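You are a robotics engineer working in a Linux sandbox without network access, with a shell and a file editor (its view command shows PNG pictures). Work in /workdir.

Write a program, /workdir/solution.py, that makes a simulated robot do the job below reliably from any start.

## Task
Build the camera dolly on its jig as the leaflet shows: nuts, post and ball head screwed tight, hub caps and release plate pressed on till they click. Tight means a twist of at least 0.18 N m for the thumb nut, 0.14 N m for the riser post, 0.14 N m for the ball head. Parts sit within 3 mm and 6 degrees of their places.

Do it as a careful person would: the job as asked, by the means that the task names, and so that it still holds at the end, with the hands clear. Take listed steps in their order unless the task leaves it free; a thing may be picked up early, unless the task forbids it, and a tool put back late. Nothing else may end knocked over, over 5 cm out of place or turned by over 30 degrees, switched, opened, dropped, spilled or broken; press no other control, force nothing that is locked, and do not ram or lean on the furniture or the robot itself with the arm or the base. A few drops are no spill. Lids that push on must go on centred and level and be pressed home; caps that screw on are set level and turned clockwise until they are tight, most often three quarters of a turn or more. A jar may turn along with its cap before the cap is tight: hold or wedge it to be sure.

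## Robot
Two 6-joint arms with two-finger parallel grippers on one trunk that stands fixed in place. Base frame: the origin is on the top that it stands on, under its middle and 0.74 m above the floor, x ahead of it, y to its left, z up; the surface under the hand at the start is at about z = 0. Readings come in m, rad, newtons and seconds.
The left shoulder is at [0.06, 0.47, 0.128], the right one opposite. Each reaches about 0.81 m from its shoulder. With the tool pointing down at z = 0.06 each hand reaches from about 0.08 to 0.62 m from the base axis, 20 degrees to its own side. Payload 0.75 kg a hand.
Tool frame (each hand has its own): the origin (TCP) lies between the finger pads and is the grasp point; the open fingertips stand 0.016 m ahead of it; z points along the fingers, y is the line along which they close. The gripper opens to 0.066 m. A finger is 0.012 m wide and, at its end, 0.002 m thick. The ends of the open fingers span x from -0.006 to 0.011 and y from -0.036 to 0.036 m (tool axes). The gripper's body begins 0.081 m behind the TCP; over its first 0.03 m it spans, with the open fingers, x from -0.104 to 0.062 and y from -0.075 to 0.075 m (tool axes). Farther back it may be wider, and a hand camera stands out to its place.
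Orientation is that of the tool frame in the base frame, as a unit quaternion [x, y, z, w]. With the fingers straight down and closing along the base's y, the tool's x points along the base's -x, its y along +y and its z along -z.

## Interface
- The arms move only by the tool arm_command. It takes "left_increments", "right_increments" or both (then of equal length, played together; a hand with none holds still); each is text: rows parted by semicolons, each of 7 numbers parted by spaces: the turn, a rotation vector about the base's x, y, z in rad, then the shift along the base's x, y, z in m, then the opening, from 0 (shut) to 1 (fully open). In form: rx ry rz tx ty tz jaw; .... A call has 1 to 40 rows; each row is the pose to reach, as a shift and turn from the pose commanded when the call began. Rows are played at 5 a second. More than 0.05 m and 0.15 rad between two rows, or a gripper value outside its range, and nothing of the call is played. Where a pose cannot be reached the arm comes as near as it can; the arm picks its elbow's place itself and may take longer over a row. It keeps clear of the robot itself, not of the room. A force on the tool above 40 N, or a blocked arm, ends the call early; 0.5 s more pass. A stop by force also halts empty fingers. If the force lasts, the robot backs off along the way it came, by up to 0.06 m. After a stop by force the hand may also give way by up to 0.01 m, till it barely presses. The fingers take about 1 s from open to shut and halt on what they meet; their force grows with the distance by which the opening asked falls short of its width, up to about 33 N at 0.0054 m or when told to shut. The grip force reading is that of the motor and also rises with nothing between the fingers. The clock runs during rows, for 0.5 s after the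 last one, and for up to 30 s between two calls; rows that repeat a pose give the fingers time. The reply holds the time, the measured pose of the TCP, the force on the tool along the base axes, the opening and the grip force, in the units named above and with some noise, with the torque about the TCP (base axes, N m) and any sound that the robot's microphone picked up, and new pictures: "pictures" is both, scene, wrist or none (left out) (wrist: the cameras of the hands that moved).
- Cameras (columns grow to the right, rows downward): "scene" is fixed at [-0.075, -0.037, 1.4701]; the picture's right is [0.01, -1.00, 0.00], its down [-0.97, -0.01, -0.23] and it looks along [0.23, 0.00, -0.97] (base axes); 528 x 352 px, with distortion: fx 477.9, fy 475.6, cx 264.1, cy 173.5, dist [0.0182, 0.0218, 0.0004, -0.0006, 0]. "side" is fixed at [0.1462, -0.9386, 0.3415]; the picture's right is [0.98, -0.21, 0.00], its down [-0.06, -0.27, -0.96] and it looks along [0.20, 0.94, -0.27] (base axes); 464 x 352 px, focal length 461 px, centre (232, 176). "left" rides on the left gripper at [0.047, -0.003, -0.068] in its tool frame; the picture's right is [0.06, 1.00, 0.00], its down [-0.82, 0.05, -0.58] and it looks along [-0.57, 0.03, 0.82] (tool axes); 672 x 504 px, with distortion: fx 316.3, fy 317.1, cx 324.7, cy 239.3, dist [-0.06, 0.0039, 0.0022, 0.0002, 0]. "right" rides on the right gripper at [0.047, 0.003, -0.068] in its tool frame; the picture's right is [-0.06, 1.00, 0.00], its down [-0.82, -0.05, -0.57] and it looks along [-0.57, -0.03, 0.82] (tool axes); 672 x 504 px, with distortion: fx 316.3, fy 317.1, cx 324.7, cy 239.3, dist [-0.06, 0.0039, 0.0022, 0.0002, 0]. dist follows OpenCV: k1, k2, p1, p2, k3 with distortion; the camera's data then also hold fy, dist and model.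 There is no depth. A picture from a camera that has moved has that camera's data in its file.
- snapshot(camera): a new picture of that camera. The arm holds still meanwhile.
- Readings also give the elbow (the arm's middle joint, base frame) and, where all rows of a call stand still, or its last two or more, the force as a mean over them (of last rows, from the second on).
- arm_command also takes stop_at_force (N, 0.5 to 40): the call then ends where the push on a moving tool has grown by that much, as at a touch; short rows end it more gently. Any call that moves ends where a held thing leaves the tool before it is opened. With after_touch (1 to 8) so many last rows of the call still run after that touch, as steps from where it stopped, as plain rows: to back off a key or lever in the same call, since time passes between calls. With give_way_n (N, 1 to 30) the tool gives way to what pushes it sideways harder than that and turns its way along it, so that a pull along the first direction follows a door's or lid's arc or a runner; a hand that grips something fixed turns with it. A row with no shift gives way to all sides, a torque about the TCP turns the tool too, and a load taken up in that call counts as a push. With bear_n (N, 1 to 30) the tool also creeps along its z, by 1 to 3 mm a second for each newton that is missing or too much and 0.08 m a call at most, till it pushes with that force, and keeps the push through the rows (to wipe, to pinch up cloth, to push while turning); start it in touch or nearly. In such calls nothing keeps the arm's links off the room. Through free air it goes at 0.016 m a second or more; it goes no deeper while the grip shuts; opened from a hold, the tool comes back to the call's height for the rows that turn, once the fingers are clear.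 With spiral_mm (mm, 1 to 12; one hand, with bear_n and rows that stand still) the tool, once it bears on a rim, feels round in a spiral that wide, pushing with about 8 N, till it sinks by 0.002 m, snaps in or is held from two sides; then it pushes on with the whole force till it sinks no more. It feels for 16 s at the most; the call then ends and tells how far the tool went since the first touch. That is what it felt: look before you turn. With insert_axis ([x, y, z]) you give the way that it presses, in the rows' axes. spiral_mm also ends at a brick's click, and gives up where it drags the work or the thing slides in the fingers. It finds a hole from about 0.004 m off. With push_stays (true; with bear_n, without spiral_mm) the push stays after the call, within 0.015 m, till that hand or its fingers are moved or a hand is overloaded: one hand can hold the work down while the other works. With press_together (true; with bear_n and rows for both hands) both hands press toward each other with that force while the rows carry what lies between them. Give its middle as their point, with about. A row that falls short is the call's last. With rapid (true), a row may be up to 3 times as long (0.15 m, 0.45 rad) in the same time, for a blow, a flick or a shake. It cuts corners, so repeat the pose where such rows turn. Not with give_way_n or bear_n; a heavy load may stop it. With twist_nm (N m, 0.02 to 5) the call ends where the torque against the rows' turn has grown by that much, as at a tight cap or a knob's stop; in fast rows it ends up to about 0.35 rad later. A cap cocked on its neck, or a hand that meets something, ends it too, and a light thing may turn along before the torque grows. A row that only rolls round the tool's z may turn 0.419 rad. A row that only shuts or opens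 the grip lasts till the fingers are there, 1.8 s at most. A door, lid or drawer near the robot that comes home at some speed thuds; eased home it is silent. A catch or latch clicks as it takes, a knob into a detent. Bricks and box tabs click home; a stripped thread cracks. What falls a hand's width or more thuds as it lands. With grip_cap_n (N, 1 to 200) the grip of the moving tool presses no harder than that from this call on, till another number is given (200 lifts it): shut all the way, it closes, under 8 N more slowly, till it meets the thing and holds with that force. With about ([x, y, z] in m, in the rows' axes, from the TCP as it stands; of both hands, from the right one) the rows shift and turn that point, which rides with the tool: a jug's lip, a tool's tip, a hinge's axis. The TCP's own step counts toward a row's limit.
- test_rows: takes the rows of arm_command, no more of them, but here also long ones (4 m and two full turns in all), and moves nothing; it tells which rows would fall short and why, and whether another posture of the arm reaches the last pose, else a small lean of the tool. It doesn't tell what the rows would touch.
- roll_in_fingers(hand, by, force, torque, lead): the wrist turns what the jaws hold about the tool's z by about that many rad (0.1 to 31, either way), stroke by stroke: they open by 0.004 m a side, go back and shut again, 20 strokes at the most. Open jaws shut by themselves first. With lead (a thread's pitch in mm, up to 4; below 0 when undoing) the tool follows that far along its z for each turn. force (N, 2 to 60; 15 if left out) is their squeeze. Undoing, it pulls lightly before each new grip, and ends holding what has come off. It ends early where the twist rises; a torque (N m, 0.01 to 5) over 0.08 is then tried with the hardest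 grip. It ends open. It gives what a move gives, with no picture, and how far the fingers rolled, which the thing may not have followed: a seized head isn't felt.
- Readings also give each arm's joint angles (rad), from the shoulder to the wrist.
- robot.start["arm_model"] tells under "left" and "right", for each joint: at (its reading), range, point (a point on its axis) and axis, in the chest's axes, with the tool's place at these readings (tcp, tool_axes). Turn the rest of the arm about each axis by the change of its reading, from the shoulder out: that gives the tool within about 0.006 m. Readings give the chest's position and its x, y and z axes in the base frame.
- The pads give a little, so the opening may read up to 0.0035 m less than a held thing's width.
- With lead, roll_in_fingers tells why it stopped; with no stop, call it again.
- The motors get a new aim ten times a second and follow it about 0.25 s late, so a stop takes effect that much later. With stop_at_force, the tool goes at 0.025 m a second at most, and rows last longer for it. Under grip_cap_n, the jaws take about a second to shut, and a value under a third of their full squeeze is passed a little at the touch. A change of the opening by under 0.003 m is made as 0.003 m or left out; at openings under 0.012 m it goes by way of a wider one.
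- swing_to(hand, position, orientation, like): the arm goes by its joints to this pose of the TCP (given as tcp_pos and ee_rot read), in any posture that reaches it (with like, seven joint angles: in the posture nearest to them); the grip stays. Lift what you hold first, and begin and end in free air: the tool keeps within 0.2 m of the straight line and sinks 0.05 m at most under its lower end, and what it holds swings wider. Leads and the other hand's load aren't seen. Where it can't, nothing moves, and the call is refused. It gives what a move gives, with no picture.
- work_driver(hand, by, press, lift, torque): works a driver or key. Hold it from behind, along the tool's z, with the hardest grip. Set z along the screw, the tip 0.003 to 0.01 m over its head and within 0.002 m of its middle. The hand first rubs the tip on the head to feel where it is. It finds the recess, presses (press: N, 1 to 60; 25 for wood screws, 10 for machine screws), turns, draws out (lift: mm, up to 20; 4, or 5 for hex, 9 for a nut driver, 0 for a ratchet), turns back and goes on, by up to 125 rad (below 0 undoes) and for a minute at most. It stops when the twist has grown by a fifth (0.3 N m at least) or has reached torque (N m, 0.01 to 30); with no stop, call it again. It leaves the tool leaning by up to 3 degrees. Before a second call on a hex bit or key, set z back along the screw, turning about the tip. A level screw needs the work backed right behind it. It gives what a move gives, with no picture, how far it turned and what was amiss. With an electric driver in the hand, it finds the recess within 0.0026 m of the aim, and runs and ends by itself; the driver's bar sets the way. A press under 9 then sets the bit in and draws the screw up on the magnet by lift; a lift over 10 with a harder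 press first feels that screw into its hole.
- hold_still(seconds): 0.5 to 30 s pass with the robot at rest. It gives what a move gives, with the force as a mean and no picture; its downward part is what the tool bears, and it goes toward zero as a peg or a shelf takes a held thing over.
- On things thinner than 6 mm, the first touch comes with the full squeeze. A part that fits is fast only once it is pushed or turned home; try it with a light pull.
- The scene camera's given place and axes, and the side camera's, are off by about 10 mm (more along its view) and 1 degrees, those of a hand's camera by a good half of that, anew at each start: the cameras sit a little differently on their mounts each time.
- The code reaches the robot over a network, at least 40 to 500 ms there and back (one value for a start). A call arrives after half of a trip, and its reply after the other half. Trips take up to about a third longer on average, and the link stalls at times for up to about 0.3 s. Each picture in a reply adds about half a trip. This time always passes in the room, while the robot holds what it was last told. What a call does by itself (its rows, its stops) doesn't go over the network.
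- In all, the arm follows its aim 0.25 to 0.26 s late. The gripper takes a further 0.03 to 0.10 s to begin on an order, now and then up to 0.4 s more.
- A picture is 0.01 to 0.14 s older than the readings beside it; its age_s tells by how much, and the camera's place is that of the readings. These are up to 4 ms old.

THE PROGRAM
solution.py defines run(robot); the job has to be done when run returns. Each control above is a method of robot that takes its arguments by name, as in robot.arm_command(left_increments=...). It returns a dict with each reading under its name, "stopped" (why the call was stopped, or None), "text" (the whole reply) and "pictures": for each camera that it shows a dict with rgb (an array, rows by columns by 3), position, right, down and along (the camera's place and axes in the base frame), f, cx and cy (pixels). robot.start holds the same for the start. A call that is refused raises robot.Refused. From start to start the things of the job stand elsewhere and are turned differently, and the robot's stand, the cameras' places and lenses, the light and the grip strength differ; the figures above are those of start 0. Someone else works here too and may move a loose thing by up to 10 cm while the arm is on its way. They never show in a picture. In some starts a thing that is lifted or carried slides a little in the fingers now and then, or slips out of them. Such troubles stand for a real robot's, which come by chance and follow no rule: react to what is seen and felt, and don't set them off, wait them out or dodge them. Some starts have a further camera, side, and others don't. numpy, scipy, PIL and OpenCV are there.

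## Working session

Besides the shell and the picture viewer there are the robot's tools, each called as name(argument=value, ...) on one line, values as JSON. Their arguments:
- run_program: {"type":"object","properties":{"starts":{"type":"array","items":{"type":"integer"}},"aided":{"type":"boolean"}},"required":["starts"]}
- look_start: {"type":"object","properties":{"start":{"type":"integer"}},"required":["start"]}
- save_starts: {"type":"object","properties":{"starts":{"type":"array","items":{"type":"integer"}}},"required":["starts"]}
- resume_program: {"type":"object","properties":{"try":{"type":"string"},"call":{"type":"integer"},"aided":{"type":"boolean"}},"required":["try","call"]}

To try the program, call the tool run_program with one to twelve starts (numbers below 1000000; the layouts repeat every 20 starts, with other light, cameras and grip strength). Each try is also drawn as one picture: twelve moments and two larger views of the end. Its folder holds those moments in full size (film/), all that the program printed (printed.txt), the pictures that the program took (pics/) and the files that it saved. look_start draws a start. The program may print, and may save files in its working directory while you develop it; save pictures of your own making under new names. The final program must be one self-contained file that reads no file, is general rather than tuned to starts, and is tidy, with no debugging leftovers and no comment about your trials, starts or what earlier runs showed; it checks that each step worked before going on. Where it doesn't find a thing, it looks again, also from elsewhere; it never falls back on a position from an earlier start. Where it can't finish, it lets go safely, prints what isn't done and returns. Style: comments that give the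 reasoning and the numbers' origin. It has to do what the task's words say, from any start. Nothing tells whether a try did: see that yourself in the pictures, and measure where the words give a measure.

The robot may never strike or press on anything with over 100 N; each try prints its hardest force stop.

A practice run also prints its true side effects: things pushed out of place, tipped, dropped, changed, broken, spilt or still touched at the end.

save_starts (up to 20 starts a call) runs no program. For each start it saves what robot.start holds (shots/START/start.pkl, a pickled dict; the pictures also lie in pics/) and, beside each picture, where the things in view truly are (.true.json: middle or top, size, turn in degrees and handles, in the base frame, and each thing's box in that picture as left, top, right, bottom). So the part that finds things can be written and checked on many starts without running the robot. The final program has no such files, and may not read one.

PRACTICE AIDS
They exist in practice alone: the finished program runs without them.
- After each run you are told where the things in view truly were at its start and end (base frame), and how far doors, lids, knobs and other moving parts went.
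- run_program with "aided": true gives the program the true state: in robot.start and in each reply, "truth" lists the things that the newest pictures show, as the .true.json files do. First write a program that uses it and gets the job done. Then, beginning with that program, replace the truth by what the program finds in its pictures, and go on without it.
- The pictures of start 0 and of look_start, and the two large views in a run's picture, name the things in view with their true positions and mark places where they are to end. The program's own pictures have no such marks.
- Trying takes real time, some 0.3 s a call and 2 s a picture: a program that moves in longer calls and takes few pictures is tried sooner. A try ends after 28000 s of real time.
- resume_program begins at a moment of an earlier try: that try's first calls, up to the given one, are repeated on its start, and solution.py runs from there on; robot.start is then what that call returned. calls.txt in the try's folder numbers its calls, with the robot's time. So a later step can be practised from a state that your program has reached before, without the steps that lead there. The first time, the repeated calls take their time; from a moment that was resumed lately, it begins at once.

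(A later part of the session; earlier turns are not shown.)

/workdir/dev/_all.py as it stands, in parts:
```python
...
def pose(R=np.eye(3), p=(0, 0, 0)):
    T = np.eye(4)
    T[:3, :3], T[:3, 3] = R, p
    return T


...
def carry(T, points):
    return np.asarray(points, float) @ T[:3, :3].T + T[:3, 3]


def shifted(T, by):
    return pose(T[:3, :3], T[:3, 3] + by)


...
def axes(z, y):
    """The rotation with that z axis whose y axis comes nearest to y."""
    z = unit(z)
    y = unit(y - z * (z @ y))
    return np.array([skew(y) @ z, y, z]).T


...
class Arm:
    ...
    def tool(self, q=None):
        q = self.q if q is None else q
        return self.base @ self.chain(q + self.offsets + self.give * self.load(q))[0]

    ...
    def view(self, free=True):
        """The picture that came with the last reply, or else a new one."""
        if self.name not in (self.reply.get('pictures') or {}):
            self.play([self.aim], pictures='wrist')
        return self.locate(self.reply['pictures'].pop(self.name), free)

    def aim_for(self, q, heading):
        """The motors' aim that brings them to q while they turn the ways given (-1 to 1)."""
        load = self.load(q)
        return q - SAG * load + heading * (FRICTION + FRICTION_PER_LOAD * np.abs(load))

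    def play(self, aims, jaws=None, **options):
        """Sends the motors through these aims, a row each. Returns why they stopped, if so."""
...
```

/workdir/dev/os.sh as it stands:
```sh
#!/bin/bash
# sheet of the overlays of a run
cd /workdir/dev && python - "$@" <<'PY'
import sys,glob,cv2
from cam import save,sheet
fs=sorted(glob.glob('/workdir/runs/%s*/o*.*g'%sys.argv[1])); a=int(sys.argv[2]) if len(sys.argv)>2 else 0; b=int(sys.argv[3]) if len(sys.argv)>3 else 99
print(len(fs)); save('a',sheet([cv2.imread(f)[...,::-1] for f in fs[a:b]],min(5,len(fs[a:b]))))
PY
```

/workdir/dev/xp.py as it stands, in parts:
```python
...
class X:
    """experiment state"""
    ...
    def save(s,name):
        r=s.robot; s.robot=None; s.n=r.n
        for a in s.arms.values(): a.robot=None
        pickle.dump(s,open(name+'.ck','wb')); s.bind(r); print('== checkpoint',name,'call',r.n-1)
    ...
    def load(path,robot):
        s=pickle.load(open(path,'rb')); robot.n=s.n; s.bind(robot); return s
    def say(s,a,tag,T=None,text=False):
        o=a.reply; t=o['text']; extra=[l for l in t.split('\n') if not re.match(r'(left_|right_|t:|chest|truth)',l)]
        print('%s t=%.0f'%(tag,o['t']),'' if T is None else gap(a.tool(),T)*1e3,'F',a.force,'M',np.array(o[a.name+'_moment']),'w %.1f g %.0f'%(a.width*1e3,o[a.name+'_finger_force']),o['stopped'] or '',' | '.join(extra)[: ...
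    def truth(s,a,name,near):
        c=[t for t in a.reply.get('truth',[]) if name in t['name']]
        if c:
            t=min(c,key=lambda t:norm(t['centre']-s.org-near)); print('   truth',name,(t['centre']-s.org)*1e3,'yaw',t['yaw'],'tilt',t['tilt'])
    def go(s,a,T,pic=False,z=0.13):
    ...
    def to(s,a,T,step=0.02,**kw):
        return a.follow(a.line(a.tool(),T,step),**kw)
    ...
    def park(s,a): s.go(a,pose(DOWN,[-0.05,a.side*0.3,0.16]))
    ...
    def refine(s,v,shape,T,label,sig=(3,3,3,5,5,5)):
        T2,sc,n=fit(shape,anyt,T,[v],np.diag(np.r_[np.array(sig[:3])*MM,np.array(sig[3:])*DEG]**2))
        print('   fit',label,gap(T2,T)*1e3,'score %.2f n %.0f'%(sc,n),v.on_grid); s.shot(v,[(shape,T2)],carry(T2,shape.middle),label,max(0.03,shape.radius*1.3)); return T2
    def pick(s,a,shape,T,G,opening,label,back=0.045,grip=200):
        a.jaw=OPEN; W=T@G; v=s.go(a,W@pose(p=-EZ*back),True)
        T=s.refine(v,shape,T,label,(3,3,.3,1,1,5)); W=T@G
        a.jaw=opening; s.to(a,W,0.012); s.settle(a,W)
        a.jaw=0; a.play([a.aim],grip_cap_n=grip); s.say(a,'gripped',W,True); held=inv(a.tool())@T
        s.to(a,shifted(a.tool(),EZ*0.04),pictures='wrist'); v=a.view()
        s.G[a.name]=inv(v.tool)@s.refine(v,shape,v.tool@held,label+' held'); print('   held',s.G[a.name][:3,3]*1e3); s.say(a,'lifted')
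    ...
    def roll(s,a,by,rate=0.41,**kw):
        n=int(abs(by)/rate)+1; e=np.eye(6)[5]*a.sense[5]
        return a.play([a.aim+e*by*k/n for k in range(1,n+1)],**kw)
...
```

resume_program(try="009_start0", call=122, aided=true)

```text
start 0: the program ran to its end; ended at 239 s after 16 calls; force stops 0; side effects: none; picture: runs/010_start0/film.png
truly, at the start (base frame, m): dolly axle middle [0.35, 0.089, 0.019], turned 161.0 degrees; skate wheel middle [0.32, 0.175, 0.037], turned 0.0 degrees; skate wheel middle [0.32, -0.125, 0.037], turned 0.0 degrees; dolly axle middle [0.433, -0.2, 0.019], turned -132.0 degrees; skate wheel middle [0.32, 0.245, 0.037], turned 0.0 degrees; skate wheel middle [0.32, -0.195, 0.037], turned 0.0 degrees; thumb nut middle [0.188, 0.256, 0.018], turned 120.0 degrees; hub cap middle [0.235, 0.175, 0.019], turned 19.0 degrees; hub cap middle [0.235, -0.125, 0.019], turned 19.0 degrees; thumb nut middle [0.291, -0.383, 0.012], turned 86.0 degrees; hub cap middle [0.235, 0.245, 0.019], turned 19.0 degrees; hub cap middle [0.235, -0.195, 0.019], turned 19.0 degrees; riser post middle [0.439, 0.389, 0.024], turned 122.0 degrees; ball head middle [0.494, -0.363, 0.023], turned -126.0 degrees; release plate middle [0.148, -0.149, 0.007], turned 2.0 degrees; dolly deck middle [0.315, 0.025, 0.051], turned -90.0 degrees
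truly, at the end (base frame, m): dolly axle middle [0.35, 0.089, 0.019], turned 161.0 degrees; skate wheel middle [0.32, 0.175, 0.037], turned 0.0 degrees; skate wheel middle [0.32, -0.125, 0.037], turned -180.0 degrees; dolly axle middle [0.246, 0.023, 0.05], turned -89.0 degrees; skate wheel middle [0.32, 0.245, 0.037], turned 0.0 degrees; skate wheel middle [0.32, -0.195, 0.037], turned -180.0 degrees; thumb nut middle [0.247, 0.024, 0.065], turned 102.0 degrees; hub cap middle [0.235, 0.175, 0.019], turned 19.0 degrees; hub cap middle [0.235, -0.125, 0.019], turned 19.0 degrees; thumb nut middle [0.291, -0.384, 0.012], turned 89.0 degrees; hub cap middle [0.235, 0.245, 0.019], turned 19.0 degrees; hub cap middle [0.235, -0.195, 0.019], turned 19.0 degrees; riser post middle [0.441, 0.39, 0.024], turned 32.0 degrees; ball head middle [0.494, -0.363, 0.023], turned -126.0 degrees; release plate middle [0.148, -0.149, 0.007], turned 2.0 degrees; dolly deck middle [0.315, 0.025, 0.051], turned -89.0 degrees
turn 0.193 lag 0.033 [-0.09, -0.11, 0.36] [-2.7, 6.9, 4.3] None []
turn 0.418 lag 0.028 [0.0, -0.13, 0.35] [-4.2, 10.3, 3.2] None []
turn 0.649 lag 0.017 [0.09, 0.09, 0.2] [-3.3, 12.7, 1.7] None []
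   truth nut [-68.00  -2.00  65.00] yaw 103.0 tilt 1
   truth deck [ 0.00  0.00 51.00] yaw -89.0 tilt 1
turn 0.869 lag 0.017 [0.43, 0.29, 0.24] [-0.8, 11.2, 8.5] None []
turn 1.103 lag 0.003 [0.37, 0.18, 0.03] [1.7, 11.6, 3.3] None []
turn 1.326 lag -0.002 [-0.17, -0.09, -0.01] [-1.8, 2.6, -1.8] None []
   truth nut [-68.00  -1.00  65.00] yaw 102.0 tilt 0
   truth deck [ 0.00  0.00 51.00] yaw -89.0 tilt 0
turn 1.539 lag 0.005 [-0.09, -0.04, -0.05] [0.5, 0.1, -0.9] None []
turn 1.759 lag 0.005 [-0.13, -0.09, 0.03] [-1.2, 2.6, -1.3] None []
turn 1.980 lag 0.004 [-0.09, -0.07, 0.0] [0.1, 0.1, -1.3] None []
   truth nut [-68.00  -1.00  65.00] yaw 102.0 tilt 0
   truth deck [ 0.00  0.00 51.00] yaw -89.0 tilt 0
turn 2.195 lag 0.009 [-0.13, -0.1, 0.03] [0.0, 0.9, -0.2] None []
turn 2.420 lag 0.004 [-0.11, -0.08, -0.03] [-1.0, 1.7, -1.8] None []
turn 2.635 lag 0.009 [0.02, 0.06, 0.0] [0.4, -1.1, -1.0] None []
   truth nut [-68.00  -1.00  65.00] yaw 102.0 tilt 0
   truth deck [ 0.00  0.00 51.00] yaw -89.0 tilt 0
turn 2.857 lag 0.007 [0.18, 0.06, -0.03] [2.9, -5.6, 1.3] None []
turn 3.078 lag 0.006 [-0.12, -0.09, 0.01] [0.7, 0.6, -1.1] None []
dict_keys(['stopped', 'text', 't', 'left_tcp_pos', 'left_ee_rot', 'left_contact_force', 'left_moment', 'left_gripper_width', 'left_finger_force', 'left_joint angles', 'left_elbow', 'right_tcp_pos', 'right_ee_rot', 'right_contact_force', 'right_moment', 'right_gripper_width', 'right_finger_force', 'right_joint angles', 'right_elbow', "left joints allow a turn about the tool's z of", 'chest position', 'chest axes', 'truth', 'pictures'])
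```

```bash
cd /workdir && cat > solution.py <<'EOF'
import sys; sys.path.insert(0,'/workdir/dev')
from xp import *
def snd(o): return [l for l in o['text'].split('\n') if not l.startswith(('left','right','t:','chest','truth'))]
def run(robot):
    robot=Rec(robot); x=X.load('/workdir/runs/009_start0/snug.ck',robot); L,R=x.L,x.R
    L.play([L.aim],grip_cap_n=200); x.roll(L,0.1); x.say(L,'tight'); L.jaw=0.042; L.play([L.aim_for(L.q,0)]); x.park(L)
    # wheel: z axis points outward (-y)
    Rw=axes(-EY,EZ); T=pose(Rw,[0.005,-0.139,0.037]); tl=25*DEG
    z=np.array([0,np.sin(tl),-np.cos(tl)]); Rt=axes(z,-EX); print(Rt[:,0]); W=pose(Rt,np.array([0.005,-0.15,0.037])-Rt@[0.003,0,0.008])
    x.pick(R,WHEEL,T,inv(T)@W,OPEN,'wheel',back=0.055); G=x.G['right']
    v=R.view(); A=x.refine(v,AXLE,pose(rot(EZ*90*DEG),[-STUD_X,0,CHANNEL_Z]),'axle',(1,1,.3,.3,.3,1))
    def slide(shape,name,G,P,depths):
        now=lambda: gap(R.tool()@G,P)*1e3
        for d in depths:
            x.to(R,shifted(P,EY*d*MM)@inv(G),0.003); print(name,d,now(),R.force,R.width,R.reply['stopped'],snd(R.reply))
    P=pose(axes(-EY,(R.tool()@G)[:3,1]),[-STUD_X,-0.0673,0.0495])
    v=x.go(R,shifted(P,-EY*0.012)@inv(G),True); G=inv(v.tool)@x.refine(v,WHEEL,v.tool@G,'wheel near'); x.truth(R,'axle',P[:3,3])
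    A=x.refine(v,AXLE,pose(rot(EZ*90*DEG),[-STUD_X,0,CHANNEL_Z]),'axle',(1,1,.3,.3,.3,1)); P[:3,3]=carry(A,[-0.0673,0,0.008]); print(P[:3,3]*1e3)
    x.save('wheel'); slide(WHEEL,'wheel',G,P,(-3,6,14,24,33,37))
    R.jaw=OPEN; R.play([R.aim_for(R.q,0)]); x.to(R,R.tool()@pose(p=-EZ*0.05),pictures='wrist'); x.truth(R,'wheel',P[:3,3]); x.truth(R,'deck',P[:3,3]); v=R.view()
    x.refine(v,WHEEL,shifted(P,EY*0.032),'wheel on')
    T=pose(Rw,[-0.08,-0.142,0.019]); tl=15*DEG
    z=np.array([0,np.sin(tl),-np.cos(tl)]); Rt=axes(z,EX); print(Rt[:,0]); W=pose(Rt,np.array([-0.08,-0.15,0.019])-Rt@[0.004,0,0.0125])
    x.pick(R,CAP,T,inv(T)@W,0.026,'cap'); G=x.G['right']
    P=pose(axes(-EY,(R.tool()@G)[:3,1]),P[:3,3])
    v=x.go(R,shifted(P,-EY*0.012)@inv(G),True); G=inv(v.tool)@x.refine(v,CAP,v.tool@G,'cap near'); x.G['right']=G
    A=x.refine(v,AXLE,A,'axle',(1,1,.3,.3,.3,1)); P[:3,3]=carry(A,[-0.0673,0,0.008]); print(P[:3,3]*1e3); x.P=P
    x.save('cap'); slide(CAP,'cap',G,P,(-3,4,8,12,16,20,25,30))
    v=R.view(False); x.refine(v,CAP,v.tool@G,'cap on'); x.truth(R,'cap',P[:3,3]); x.truth(R,'deck',P[:3,3])
EOF
```

```text
(no output)
```

resume_program(try="009_start0", call=122, aided=true)

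```text
start 0: the program ran to its end; ended at 280 s after 38 calls; force stops 0; side effects: dl cap01 is still touched; picture: runs/011_start0/film.png
truly, at the start (base frame, m): dolly axle middle [0.35, 0.089, 0.019], turned 161.0 degrees; skate wheel middle [0.32, 0.175, 0.037], turned 0.0 degrees; skate wheel middle [0.32, -0.125, 0.037], turned 0.0 degrees; dolly axle middle [0.433, -0.2, 0.019], turned -132.0 degrees; skate wheel middle [0.32, 0.245, 0.037], turned 0.0 degrees; skate wheel middle [0.32, -0.195, 0.037], turned 0.0 degrees; thumb nut middle [0.188, 0.256, 0.018], turned 120.0 degrees; hub cap middle [0.235, 0.175, 0.019], turned 19.0 degrees; hub cap middle [0.235, -0.125, 0.019], turned 19.0 degrees; thumb nut middle [0.291, -0.383, 0.012], turned 86.0 degrees; hub cap middle [0.235, 0.245, 0.019], turned 19.0 degrees; hub cap middle [0.235, -0.195, 0.019], turned 19.0 degrees; riser post middle [0.439, 0.389, 0.024], turned 122.0 degrees; ball head middle [0.494, -0.363, 0.023], turned -126.0 degrees; release plate middle [0.148, -0.149, 0.007], turned 2.0 degrees; dolly deck middle [0.315, 0.025, 0.051], turned -90.0 degrees
truly, at the end (base frame, m): dolly axle middle [0.354, 0.1, 0.019], turned 160.0 degrees; skate wheel middle [0.324, 0.186, 0.037], turned 180.0 degrees; skate wheel middle [0.251, -0.01, 0.05], turned 3.0 degrees; dolly axle middle [0.251, 0.037, 0.05], turned -90.0 degrees; skate wheel middle [0.324, 0.256, 0.037], turned 180.0 degrees; skate wheel middle [0.322, -0.184, 0.037], turned 0.0 degrees; thumb nut middle [0.251, 0.037, 0.065], turned 110.0 degrees; hub cap middle [0.239, 0.186, 0.019], turned 19.0 degrees; hub cap middle [0.251, -0.029, 0.05], turned 136.0 degrees; thumb nut middle [0.291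, -0.381, 0.009], turned 90.0 degrees; hub cap middle [0.239, 0.256, 0.019], turned 19.0 degrees; hub cap middle [0.238, -0.184, 0.019], turned 18.0 degrees; riser post middle [0.445, 0.4, 0.024], turned 32.0 degrees; ball head middle [0.495, -0.361, 0.023], turned -130.0 degrees; release plate middle [0.148, -0.149, 0.007], turned 2.0 degrees; dolly deck middle [0.319, 0.037, 0.051], turned -90.0 degrees
1.11 17.80 -0.31] score 0.71 n 315 True
   truth axle [-68.00  -2.00  50.00] yaw -88.0 tilt 0
   fit axle [ 0.28  1.19  0.47  2.48 -0.06  8.15] score 0.25 n 138 True
[-67.17 -66.13  49.80]
== checkpoint wheel call 135
wheel -3 [ 1.21 -1.60  0.96  0.95 -2.54 -4.07] [-3.40 -5.70  0.30] 0.0508 None []
wheel 6 [ 1.05  7.11  0.91 -6.03 -4.24 -1.07] [-2.70 -6.60 -1.20] 0.0508 None []
wheel 14 [ 0.90 14.25  0.53 -3.20 -2.76 -0.62] [-3.00 -5.70  0.10] 0.0508 None []
wheel 24 [ 0.37 25.53  0.44 -1.32 -3.10  1.41] [-3.00 -7.00 -0.70] 0.0508 None []
wheel 33 [  0.17  31.12   0.66 -10.03  -2.88   7.70] [ -5.40 -14.60   1.70] 0.0508 None []
wheel 37 [  0.10  31.42   0.40 -16.54   0.27   8.07] [-10.70 -30.60   7.90] 0.0508 None []
   truth wheel [-67.00 -46.00  50.00] yaw -179.0 tilt 90
   truth deck [ 1.00  1.00 51.00] yaw -90.0 tilt 0
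   fit wheel on [-0.13 -0.99  0.40  1.41 26.54  7.49] score 0.71 n 254 True
[0.00 0.97 0.26]
   fit cap [ -0.05   0.02   0.25 -12.63   2.35   0.13] score 0.79 n 51 True
   settle ['1.2', '1.3', '0.9', '0.7'] [0.69 0.15 0.12 3.77 1.58 1.96]
gripped t=265 [0.21 0.83 0.35 6.48 3.81 1.92] F [0.50 1.80 0.40] M [ 0.03 -0.03  0.01] w 15.1 g 33  right joints allow a turn about the tool's z of: [0.524, -5.411]
   fit cap held [  0.16   0.27  -0.56 -31.46 -27.26  -5.03] score 0.76 n 78 True
   held [10.86  0.03 15.39]
lifted t=266  F [-1.00 -1.10 -4.90] M [ 0.15 -0.06 -0.03] w 15.1 g 33  
   fit cap near [  0.05   0.16   0.58 -10.03 -31.59  -4.52] score 0.73 n 78 True
   fit axle [ 0.03 -0.44 -0.03  2.04  0.01 -0.34] score 0.28 n 50 True
[-67.17 -66.59  49.63]
== checkpoint cap call 151
cap -3 [ 1.14 -2.74  0.75  5.80 -2.07  6.70] [-3.10 -5.60 -0.40] 0.0151 None []
cap 4 [ 0.34  3.66  0.52  1.70  6.07 -0.12] [-2.40 -6.10 -0.60] 0.0151 None []
cap 8 [0.37 6.88 0.52 0.02 6.53 0.85] [ -6.40 -11.80   1.60] 0.0151 None []
cap 12 [  0.30   7.26   0.30 -12.54   9.08   3.50] [ -7.60 -21.60   9.40] 0.0151 None []
cap 16 [  0.02   8.41   0.12 -17.61   7.42   5.73] [-10.00 -28.70   9.10] 0.0151 None ['heard: snap']
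cap 20 [  0.42   9.89   0.15 -24.43   8.84   7.50] [-11.90 -33.00  11.80] 0.0151 None []
cap 25 [  1.41  13.55   0.10 -27.77   9.77   7.21] [-11.50 -34.80  14.00] 0.0151 None []
cap 30 [  3.39  20.21   0.13 -18.80   6.49   0.47] [-10.50 -32.60   9.30] 0.0151 None []
   fit cap on [ -0.00   0.13   0.90 -11.33 -41.59   3.44] score 0.84 n 81 True
   truth cap [-64.00 -54.00  50.00] yaw 135.0 tilt 92
   truth deck [ 4.00 12.00 51.00] yaw -90.0 tilt 0
```

```bash
cd /workdir && dev/os.sh 011; cat runs/011_start0/printed.txt | head -24
```

```text
11
tight t=225  F [-2.40  6.60  0.50] M [-0.13 -0.01  0.23] w 26.0 g 32  
[ 0.00 -0.91 -0.42]
   fit wheel [-0.04 -0.15  0.04 -0.32  0.96  0.96] score 0.73 n 245 True
   settle ['2.8', '0.6', '0.8', '0.8'] [ 0.36 -0.60 -0.37 -4.95 -3.70  1.80]
gripped t=239 [-0.32 -0.90 -0.35 -5.56  0.77  3.31] F [ 3.30  3.40 -0.20] M [-0.02  0.07  0.00] w 50.8 g 33  right joints allow a turn about the tool's z of: [4.189, -1.745]
   fit wheel held [-0.42 -0.37  0.57  2.76 32.94 -0.23] score 0.71 n 315 True
   held [-7.90  0.05 12.00]
lifted t=240  F [-0.20 -0.80 -5.00] M [ 0.10 -0.11 -0.06] w 50.8 g 34  
   fit axle [-0.24 -0.49 -0.15  1.63  0.45 21.30] score 0.64 n 50 True
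   fit wheel near [ 0.02 -0.01 -0.06 -1.11 17.80 -0.31] score 0.71 n 315 True
   truth axle [-68.00  -2.00  50.00] yaw -88.0 tilt 0
   fit axle [ 0.28  1.19  0.47  2.48 -0.06  8.15] score 0.25 n 138 True
[-67.17 -66.13  49.80]
== checkpoint wheel call 135
wheel -3 [ 1.21 -1.60  0.96  0.95 -2.54 -4.07] [-3.40 -5.70  0.30] 0.0508 None []
wheel 6 [ 1.05  7.11  0.91 -6.03 -4.24 -1.07] [-2.70 -6.60 -1.20] 0.0508 None []
wheel 14 [ 0.90 14.25  0.53 -3.20 -2.76 -0.62] [-3.00 -5.70  0.10] 0.0508 None []
wheel 24 [ 0.37 25.53  0.44 -1.32 -3.10  1.41] [-3.00 -7.00 -0.70] 0.0508 None []
wheel 33 [  0.17  31.12   0.66 -10.03  -2.88   7.70] [ -5.40 -14.60   1.70] 0.0508 None []
wheel 37 [  0.10  31.42   0.40 -16.54   0.27   8.07] [-10.70 -30.60   7.90] 0.0508 None []
   truth wheel [-67.00 -46.00  50.00] yaw -179.0 tilt 90
   truth deck [ 1.00  1.00 51.00] yaw -90.0 tilt 0
   fit wheel on [-0.13 -0.99  0.40  1.41 26.54  7.49] score 0.71 n 254 True
[0.00 0.97 0.26]
```

View /workdir/v/a.png

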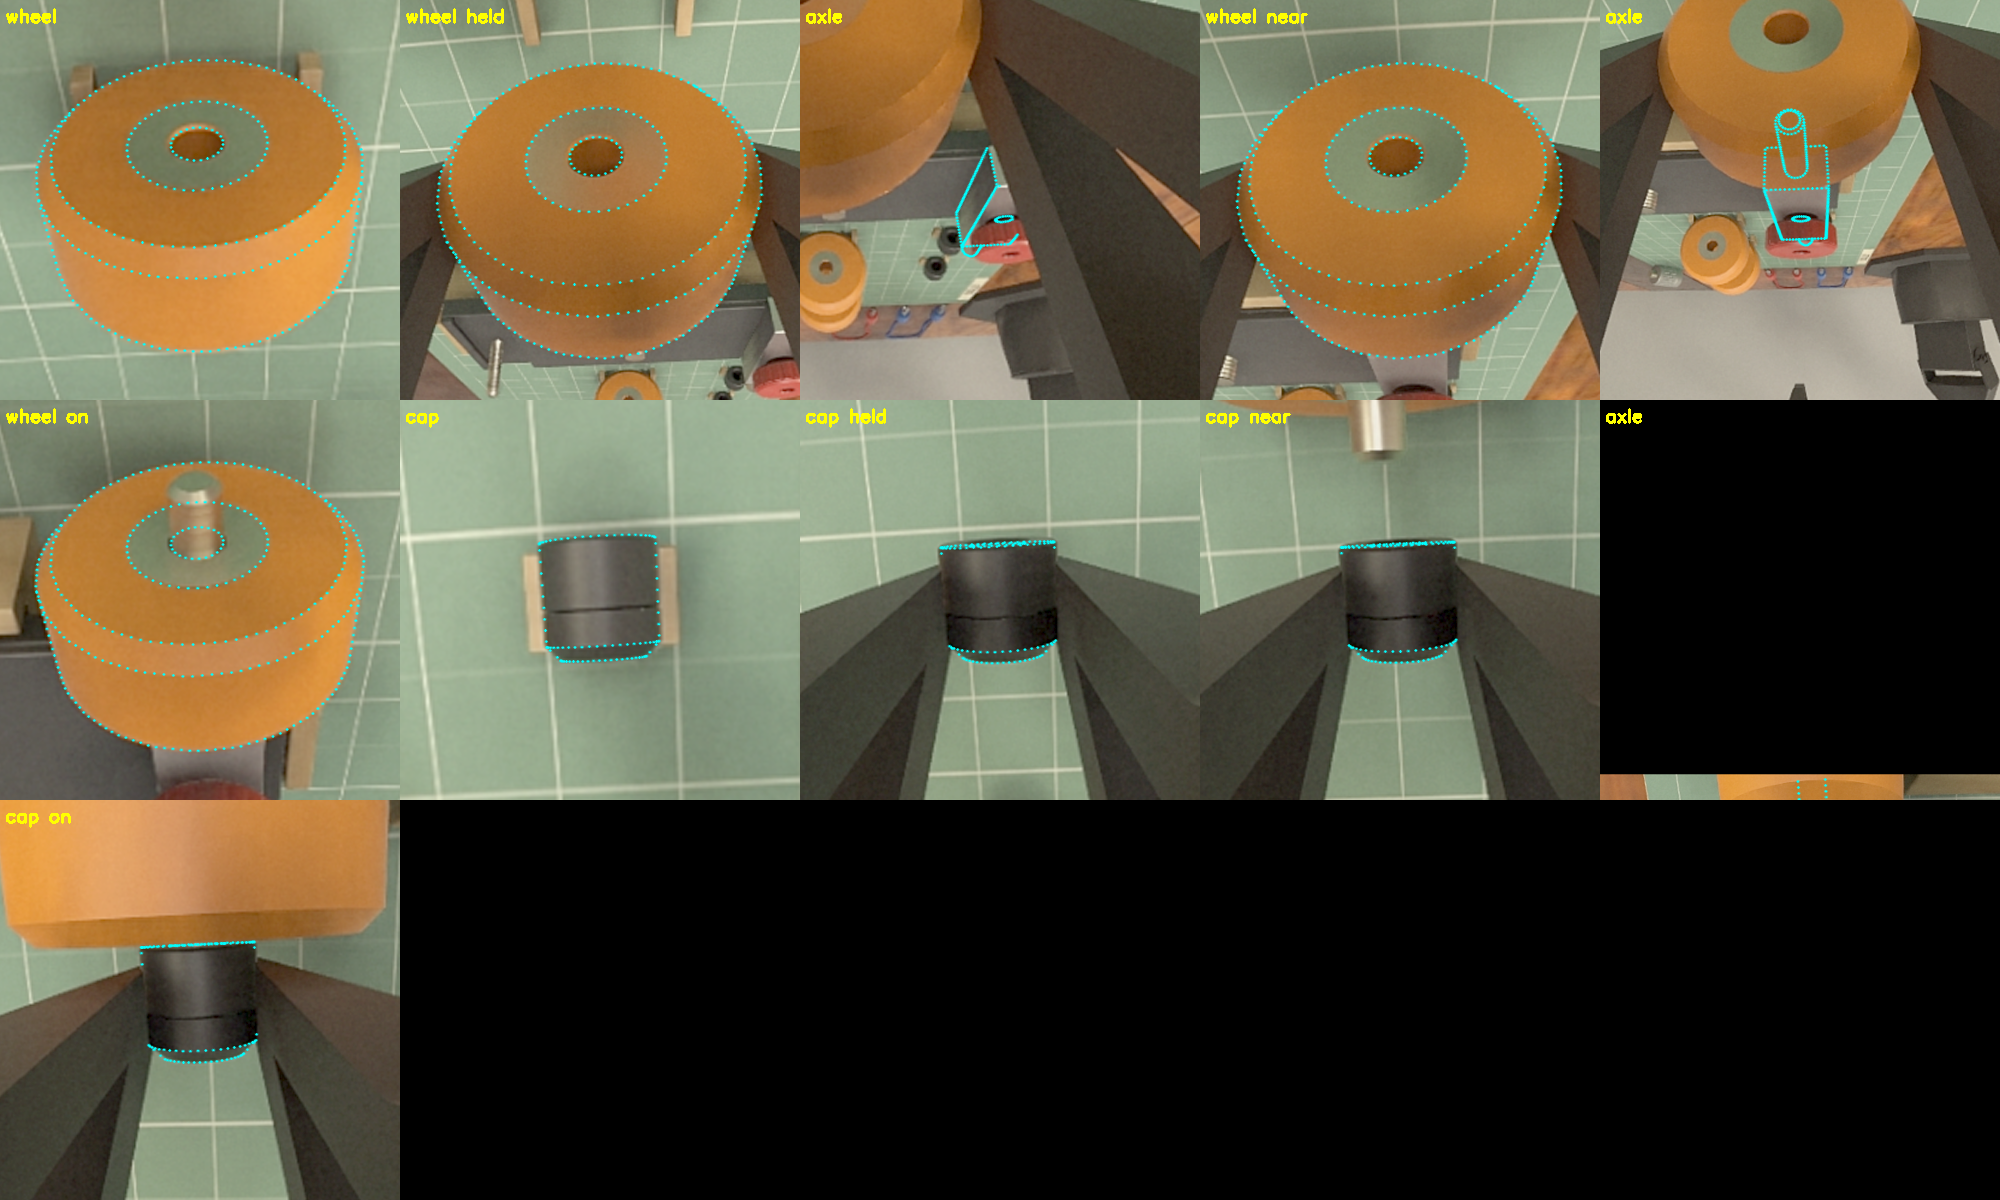

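```bash
cd /workdir; ls; wc -l src/* dev/*.py; cat src/a_head.py src/b_view.py
```

```text
dev
pics
runs
shots
solution.py
src
start0
v
    84 src/a_head.py
   173 src/b_view.py
   112 src/c_shape.py
    64 src/d_fit.py
   242 src/e_arm.py
   675 dev/_all.py
    33 dev/cam.py
    41 dev/e1.py
    39 dev/e2.py
    32 dev/e3.py
    46 dev/e4.py
    27 dev/e5.py
    56 dev/grid.py
    55 dev/kin.py
    43 dev/lib.py
    32 dev/m1.py
    33 dev/m2.py
    34 dev/m3.py
    25 dev/m4.py
    16 dev/m5.py
    20 dev/rec.py
    93 dev/shape0.py
    16 dev/t1.py
    12 dev/t2.py
    21 dev/t3.py
    68 dev/xp.py
  2092 total
"""Builds the camera dolly."""
import itertools

import cv2
import numpy as np
from scipy.spatial import ConvexHull
from scipy.spatial.transform import Rotation

cv2.setNumThreads(1)
MM = 1e-3
DEG = np.pi / 180
EX, EY, EZ = np.eye(3)


# ---------------------------------------------------------------------------------------------
# Poses (4 x 4 matrices)
# ---------------------------------------------------------------------------------------------

def rot(v):
    """The rotation matrix of a rotation vector."""
    return cv2.Rodrigues(np.array(v, float))[0]


def rotvec(R):
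    return Rotation.from_matrix(R).as_rotvec()


def pose(R=np.eye(3), p=(0, 0, 0)):
    T = np.eye(4)
    T[:3, :3], T[:3, 3] = R, p
    return T


def inv(T):
    return pose(T[:3, :3].T, -T[:3, :3].T @ T[:3, 3])


def carry(T, points):
    return np.asarray(points, float) @ T[:3, :3].T + T[:3, 3]


def shifted(T, by):
    return pose(T[:3, :3], T[:3, 3] + by)


def nudged(T, step):
    """T shifted by step[:3] and turned about its own origin by step[3:], in the outer axes."""
    return pose(rot(step[3:]) @ T[:3, :3], T[:3, 3] + step[:3])


def gap(A, B):
    """The step that nudges B onto A."""
    return np.concatenate([A[:3, 3] - B[:3, 3], rotvec(A[:3, :3] @ B[:3, :3].T)])


def norm(v):
    return float(np.sqrt(np.dot(v, v)))


def unit(v):
    return np.asarray(v, float) / (norm(v) + 1e-12)


def angle(a, b):
    return float(np.arccos(np.clip(unit(a) @ unit(b), -1, 1)))


def skew(v):
    return np.array([[0, -v[2], v[1]], [v[2], 0, -v[0]], [-v[1], v[0], 0]])


def axes(z, y):
    """The rotation with that z axis whose y axis comes nearest to y."""
    z = unit(z)
    y = unit(y - z * (z @ y))
    return np.array([skew(y) @ z, y, z]).T


def turn_onto(a, b):
    """The least rotation that takes direction a to direction b."""
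    return rot(unit(skew(a) @ b) * angle(a, b))


DOWN = axes(-EZ, EY)


# ---------------------------------------------------------------------------------------------
# Pictures, and the cutting mat as a ruler
# ---------------------------------------------------------------------------------------------
# All work is done in the mat's frame: origin on the bench under the mat's middle, x away from
# the robot, y to its left.

MAT_Z = 11 * MM
MAT_HALF = np.array([143, 399]) * MM
# The printed lines, measured with the hand cameras. Those across the mat's length lie up to
# 0.4 mm off an even pitch, in a pattern that repeats after five lines.
PITCH = np.array([19.73, 19.91]) * MM
LINES = [(np.arange(14) - 6.5) * PITCH[0],
         np.arange(-19, 20) * PITCH[1] + np.resize([.15, -.36, 0, .31, -.16], 39) * MM]
BOLDNESS = np.array([6, 1.3, 7.4, 2.9, 8.2])
MAT_RGB = np.array([100, 122, 90.])     # every camera's colours are scaled to show the mat so


def greenish(rgb):
    r, g, b = np.moveaxis(rgb.astype(np.float32) + 2, -1, 0)
    return (g > 1.08 * r) & (g > 1.15 * b) & (g > 30)


def colour_gain(rgb):
    """Gains that undo a camera's cast, from a picture whose greenest seventh is mat."""
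    px = cv2.GaussianBlur(rgb, (0, 0), 2).reshape(-1, 3).astype(float) + 1
    px = px[px[:, 1] > 60]
    green = np.minimum(px[:, 1] / np.sqrt(px[:, 0] * px[:, 2]), 1.15 * px[:, 1] / px[:, 0])
    return MAT_RGB / np.median(px[green > np.percentile(green, 85)], 0)


class View:
    """A picture with its lens and, in T, the camera's pose (x right, y down, z along)."""

    def __init__(self, picture, gain):
        self.rgb = np.clip(picture['rgb'] * gain, 0, 255).astype(np.uint8)
        self.smooth = cv2.GaussianBlur(self.rgb, (0, 0), 0.7)
        self.f = picture['f']
        self.K = np.array([[self.f, 0, picture['cx']],
                           [0, picture.get('fy', self.f), picture['cy']], [0, 0, 1]])
        self.dist = np.array(picture.get('dist', np.zeros(5)), float)
        self.T = np.eye(4)

    def project(self, points):
        """Pixels of points; those behind the lens or far beside it land outside the picture."""
        P = (points - self.T[:3, 3]) @ self.T[:3, :3]
        depth = np.maximum(P[..., 2], np.maximum(np.hypot(P[..., 0], P[..., 1]) / 2, 1e-6))
        x, y = P[..., 0] / depth, P[..., 1] / depth
        r2 = x * x + y * y
        k1, k2, p1, p2, k3 = self.dist
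        g = 1 + r2 * (k1 + r2 * (k2 + r2 * k3))
        xy = np.stack([x * g + 2 * p1 * x * y + p2 * (r2 + 2 * x * x),
                       y * g + p1 * (r2 + 2 * y * y) + 2 * p2 * x * y], -1)
        return xy * self.K.diagonal()[:2] + self.K[:2, 2]

    def rays(self, pixels):
        """Directions of pixels in the camera's axes."""
        xy = cv2.undistortPointsIter(np.asarray(pixels, float).reshape(-1, 1, 2), self.K,
                                     self.dist, None, None, (3, 15, 1e-7)).reshape(-1, 2)
        return np.c_[xy, np.ones(len(xy))]

    def on_level(self, pixels, z):
        """Where the pixels' rays meet the level z (rays that don't sink end far away)."""
        d = self.rays(pixels) @ self.T[:3, :3].T
        return self.T[:3, 3] + d * ((z - self.T[2, 3]) / np.minimum(d[:, 2], -1e-3))[:, None]

    def grid_points(self):
        """Rays of points on thin bright lines over green, the normals of the planes that these
        lines span with the lens, and the lines' boldness."""
        ground = cv2.morphologyEx(self.smooth, cv2.MORPH_OPEN, np.ones((7, 7), np.uint8))
        ok = cv2.erode(greenish(ground).astype(np.uint8), np.ones((7, 7), np.uint8),
                       borderValue=0) > 0
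        g = np.log(cv2.GaussianBlur(self.rgb.astype(np.float32).mean(2), (0, 0), 1.2) + 8)
        gx, gy = cv2.Sobel(g, -1, 1, 0) / 8, cv2.Sobel(g, -1, 0, 1) / 8
        xx, yy, xy = (cv2.Sobel(g, -1, i, j) / 4 for i, j in ((2, 0), (0, 2), (1, 1)))
        a, b, c = (cv2.GaussianBlur(m, (0, 0), 2) for m in
                   (xx * xx - yy * yy, 2 * xy * (xx + yy), xx * xx + yy * yy + 2 * xy * xy))
        bend = (xx + yy) / 2 - np.hypot((xx - yy) / 2, xy)
        # A line curves the brightness one way only; crossings and grain do so both ways.
        at = np.nonzero(ok & (bend < -0.008) & (np.hypot(a, b) > 0.75 * c))
        across = np.arctan2(b[at], a[at]) / 2
        n = np.c_[np.cos(across), np.sin(across)]
        to_crest = -n * ((gx[at] * n[:, 0] + gy[at] * n[:, 1]) / bend[at])[:, None]
        keep = np.flatnonzero(np.abs(to_crest).max(1, initial=0) <= 0.6)
        if len(keep) < 80:
            return None
        keep = keep[::1 + len(keep) // 3000]
        pixels = np.c_[at[1], at[0]][keep] + to_crest[keep]
        rays = self.rays(pixels)
        planes = np.cross(rays, self.rays(pixels + n[keep, ::-1] * [-1, 1]))
        return rays, planes / np.linalg.norm(planes, axis=1)[:, None], -bend[at][keep]

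    def lock_on_grid(self, rays, planes):
        """Brings a pose that is some degrees off onto the grid, up to whole cells: first on a
        small patch, where a wrong tilt does little harm, then on more and more of it."""
        for width in (0.15, 0.08, 0.04):
            N = planes @ self.T[:3, :3].T
            axis = (np.abs(N[:, 0]) <= np.abs(N[:, 1])).astype(int)    # what each line measures
            r, J = np.where(axis == 0, N[:, 1], N[:, 0]), np.where(axis == 0, N[:, 0], -N[:, 1])
            w = 1 / (1 + (r / width) ** 2) ** 2
            self.T = nudged(self.T, [0, 0, 0, 0, 0, -(w * J) @ r / ((w * J) @ J)])
        D = rays @ self.T[:3, :3].T
        u = D[:, :2] / np.maximum(-D[:, 2:], 0.1)
        heights = self.T[2, 3] - MAT_Z + np.arange(-30, 30, 1.5) * MM
        apart = np.linalg.norm(u - u[::len(u) // 60, None], axis=2) * heights.mean()
        apart = apart[(apart < 0.05).sum(1).argmax()]
        # At the right height, the lines' distances from the lens all have the same phase.
        waves = np.exp(2j * np.pi * np.outer(heights, (u / PITCH)[np.arange(len(u)), axis])
                       - (apart / 0.04) ** 2)
        sums = np.stack([waves[:, axis == k].sum(1) for k in (0, 1)], 1)
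        best = np.abs(sums).sum(1).argmax()
        xy = (np.array([0.5, 0]) - np.angle(sums[best]) / 2 / np.pi) * PITCH
        xy += np.round((self.T[:2, 3] - xy) / PITCH) * PITCH
        self.T = pose(self.T[:3, :3], [*xy, heights[best] + MAT_Z])
        for radius in (0.04, 0.06, 0.09, 0.14, 0.22, 1):
            near = apart < radius
            fitted = self.fit_grid(rays[near], planes[near], np.diag([4e-4] * 3 + [2e-3] * 3), 9)
        return fitted is not None

    def pick_cell(self, rays, planes, boldness, expected, cov):
        """Shifts the pose by the whole cells that best agree with the expected pose, with the
        mat's outline and with its pattern of bold and faint lines. Returns if that was clear."""
        cells = np.arange(-9, 10)
        small = cv2.medianBlur(self.rgb, 7)[::4, ::4]
        rows, cols = np.indices(small.shape[:2])
        P = self.on_level(4 * np.c_[cols.ravel(), rows.ravel()], MAT_Z)
        red, green = (small[..., k].ravel().astype(float) for k in (0, 1))
        vote = greenish(small).ravel() - 0.7 * ((red > 1.5 * green) & (red > 25) & (red < 170))
        inside = [np.abs(P[:, k] + cells[:, None] * PITCH[k]) < MAT_HALF[k] for k in (0, 1)]
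        score = (inside[0] * vote) @ inside[1].T / 10
        N, D = planes @ self.T[:3, :3].T, rays @ self.T[:3, :3].T
        across = (np.abs(N[:, 0]) <= np.abs(N[:, 1])) & (D[:, 2] < -0.3)
        y = self.T[1, 3] + (D[across, 1] * (MAT_Z - self.T[2, 3]) / D[across, 2])
        line = np.round(y / PITCH[1]).astype(int) + 19
        if len(np.unique(line)) > 5:
            score += [20 * np.corrcoef(boldness[across], BOLDNESS[(line + k) % 5])[0, 1]
                      for k in cells]
        shifts = np.stack(np.meshgrid(cells, cells, indexing='ij'), -1) * PITCH
        miss = gap(self.T, expected) + np.pad(shifts, ((0, 0), (0, 0), (0, 4)))
        score -= (miss @ np.linalg.inv(cov) * miss).sum(-1) / 2
        self.T = shifted(self.T, [*shifts.reshape(-1, 2)[score.argmax()], 0])
        return score.max() - np.sort(score.ravel())[-2] > 8

    def fit_grid(self, rays, planes, prior_cov, spare=0):
        """Refines the pose on the lines. Returns what they alone tell of it (an information
        matrix), or None with the pose as it was if they don't agree with it. While the cell is
        in doubt, spare lines are allowed for beyond the printed ones."""
        start, prior, i = self.T, np.linalg.inv(prior_cov), np.arange(len(rays))
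        N = planes @ start[:3, :3].T
        axis = (np.abs(N[:, 0]) <= np.abs(N[:, 1])).astype(int)
        T = start
        for width in (8, 5, 3, 2, 1.2, 0.7, 0.5, 0.5):      # pixels
            D = rays @ T[:3, :3].T
            D[:, 2] = np.minimum(D[:, 2], -0.05)
            depth = (MAT_Z - T[2, 3]) / D[:, 2]
            P = T[:3, 3] + D * depth[:, None]
            off = []
            for k, lines in enumerate(LINES):
                n = np.clip(np.round((P[:, k] - lines[0]) / PITCH[k]), -spare,
                            len(lines) - 1 + spare).astype(int)
                off.append(P[:, k] - (lines[0] + n * PITCH[k] if spare else lines[n]))
            g = np.eye(3)[axis] - np.outer(D[i, axis] / D[:, 2], EZ)
            scale = self.f / (depth * np.linalg.norm((g @ T[:3, :3])[:, :2], axis=1))
            r = np.where(axis == 0, *off) * scale
            J = np.c_[g, np.cross(P - T[:3, 3], g)] * scale[:, None]
            w = 1 / (1 + (r / width) ** 2) ** 2 / max(width, 1) ** 2
            info = J.T @ (J * w[:, None])
            T = nudged(T, np.linalg.solve(info + prior, prior @ gap(start, T) - J.T @ (w * r)))
        if (np.abs(r) < (1.3 if spare else 0.7)).mean() < 0.6:
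            return None
        self.T = T
        return info
```

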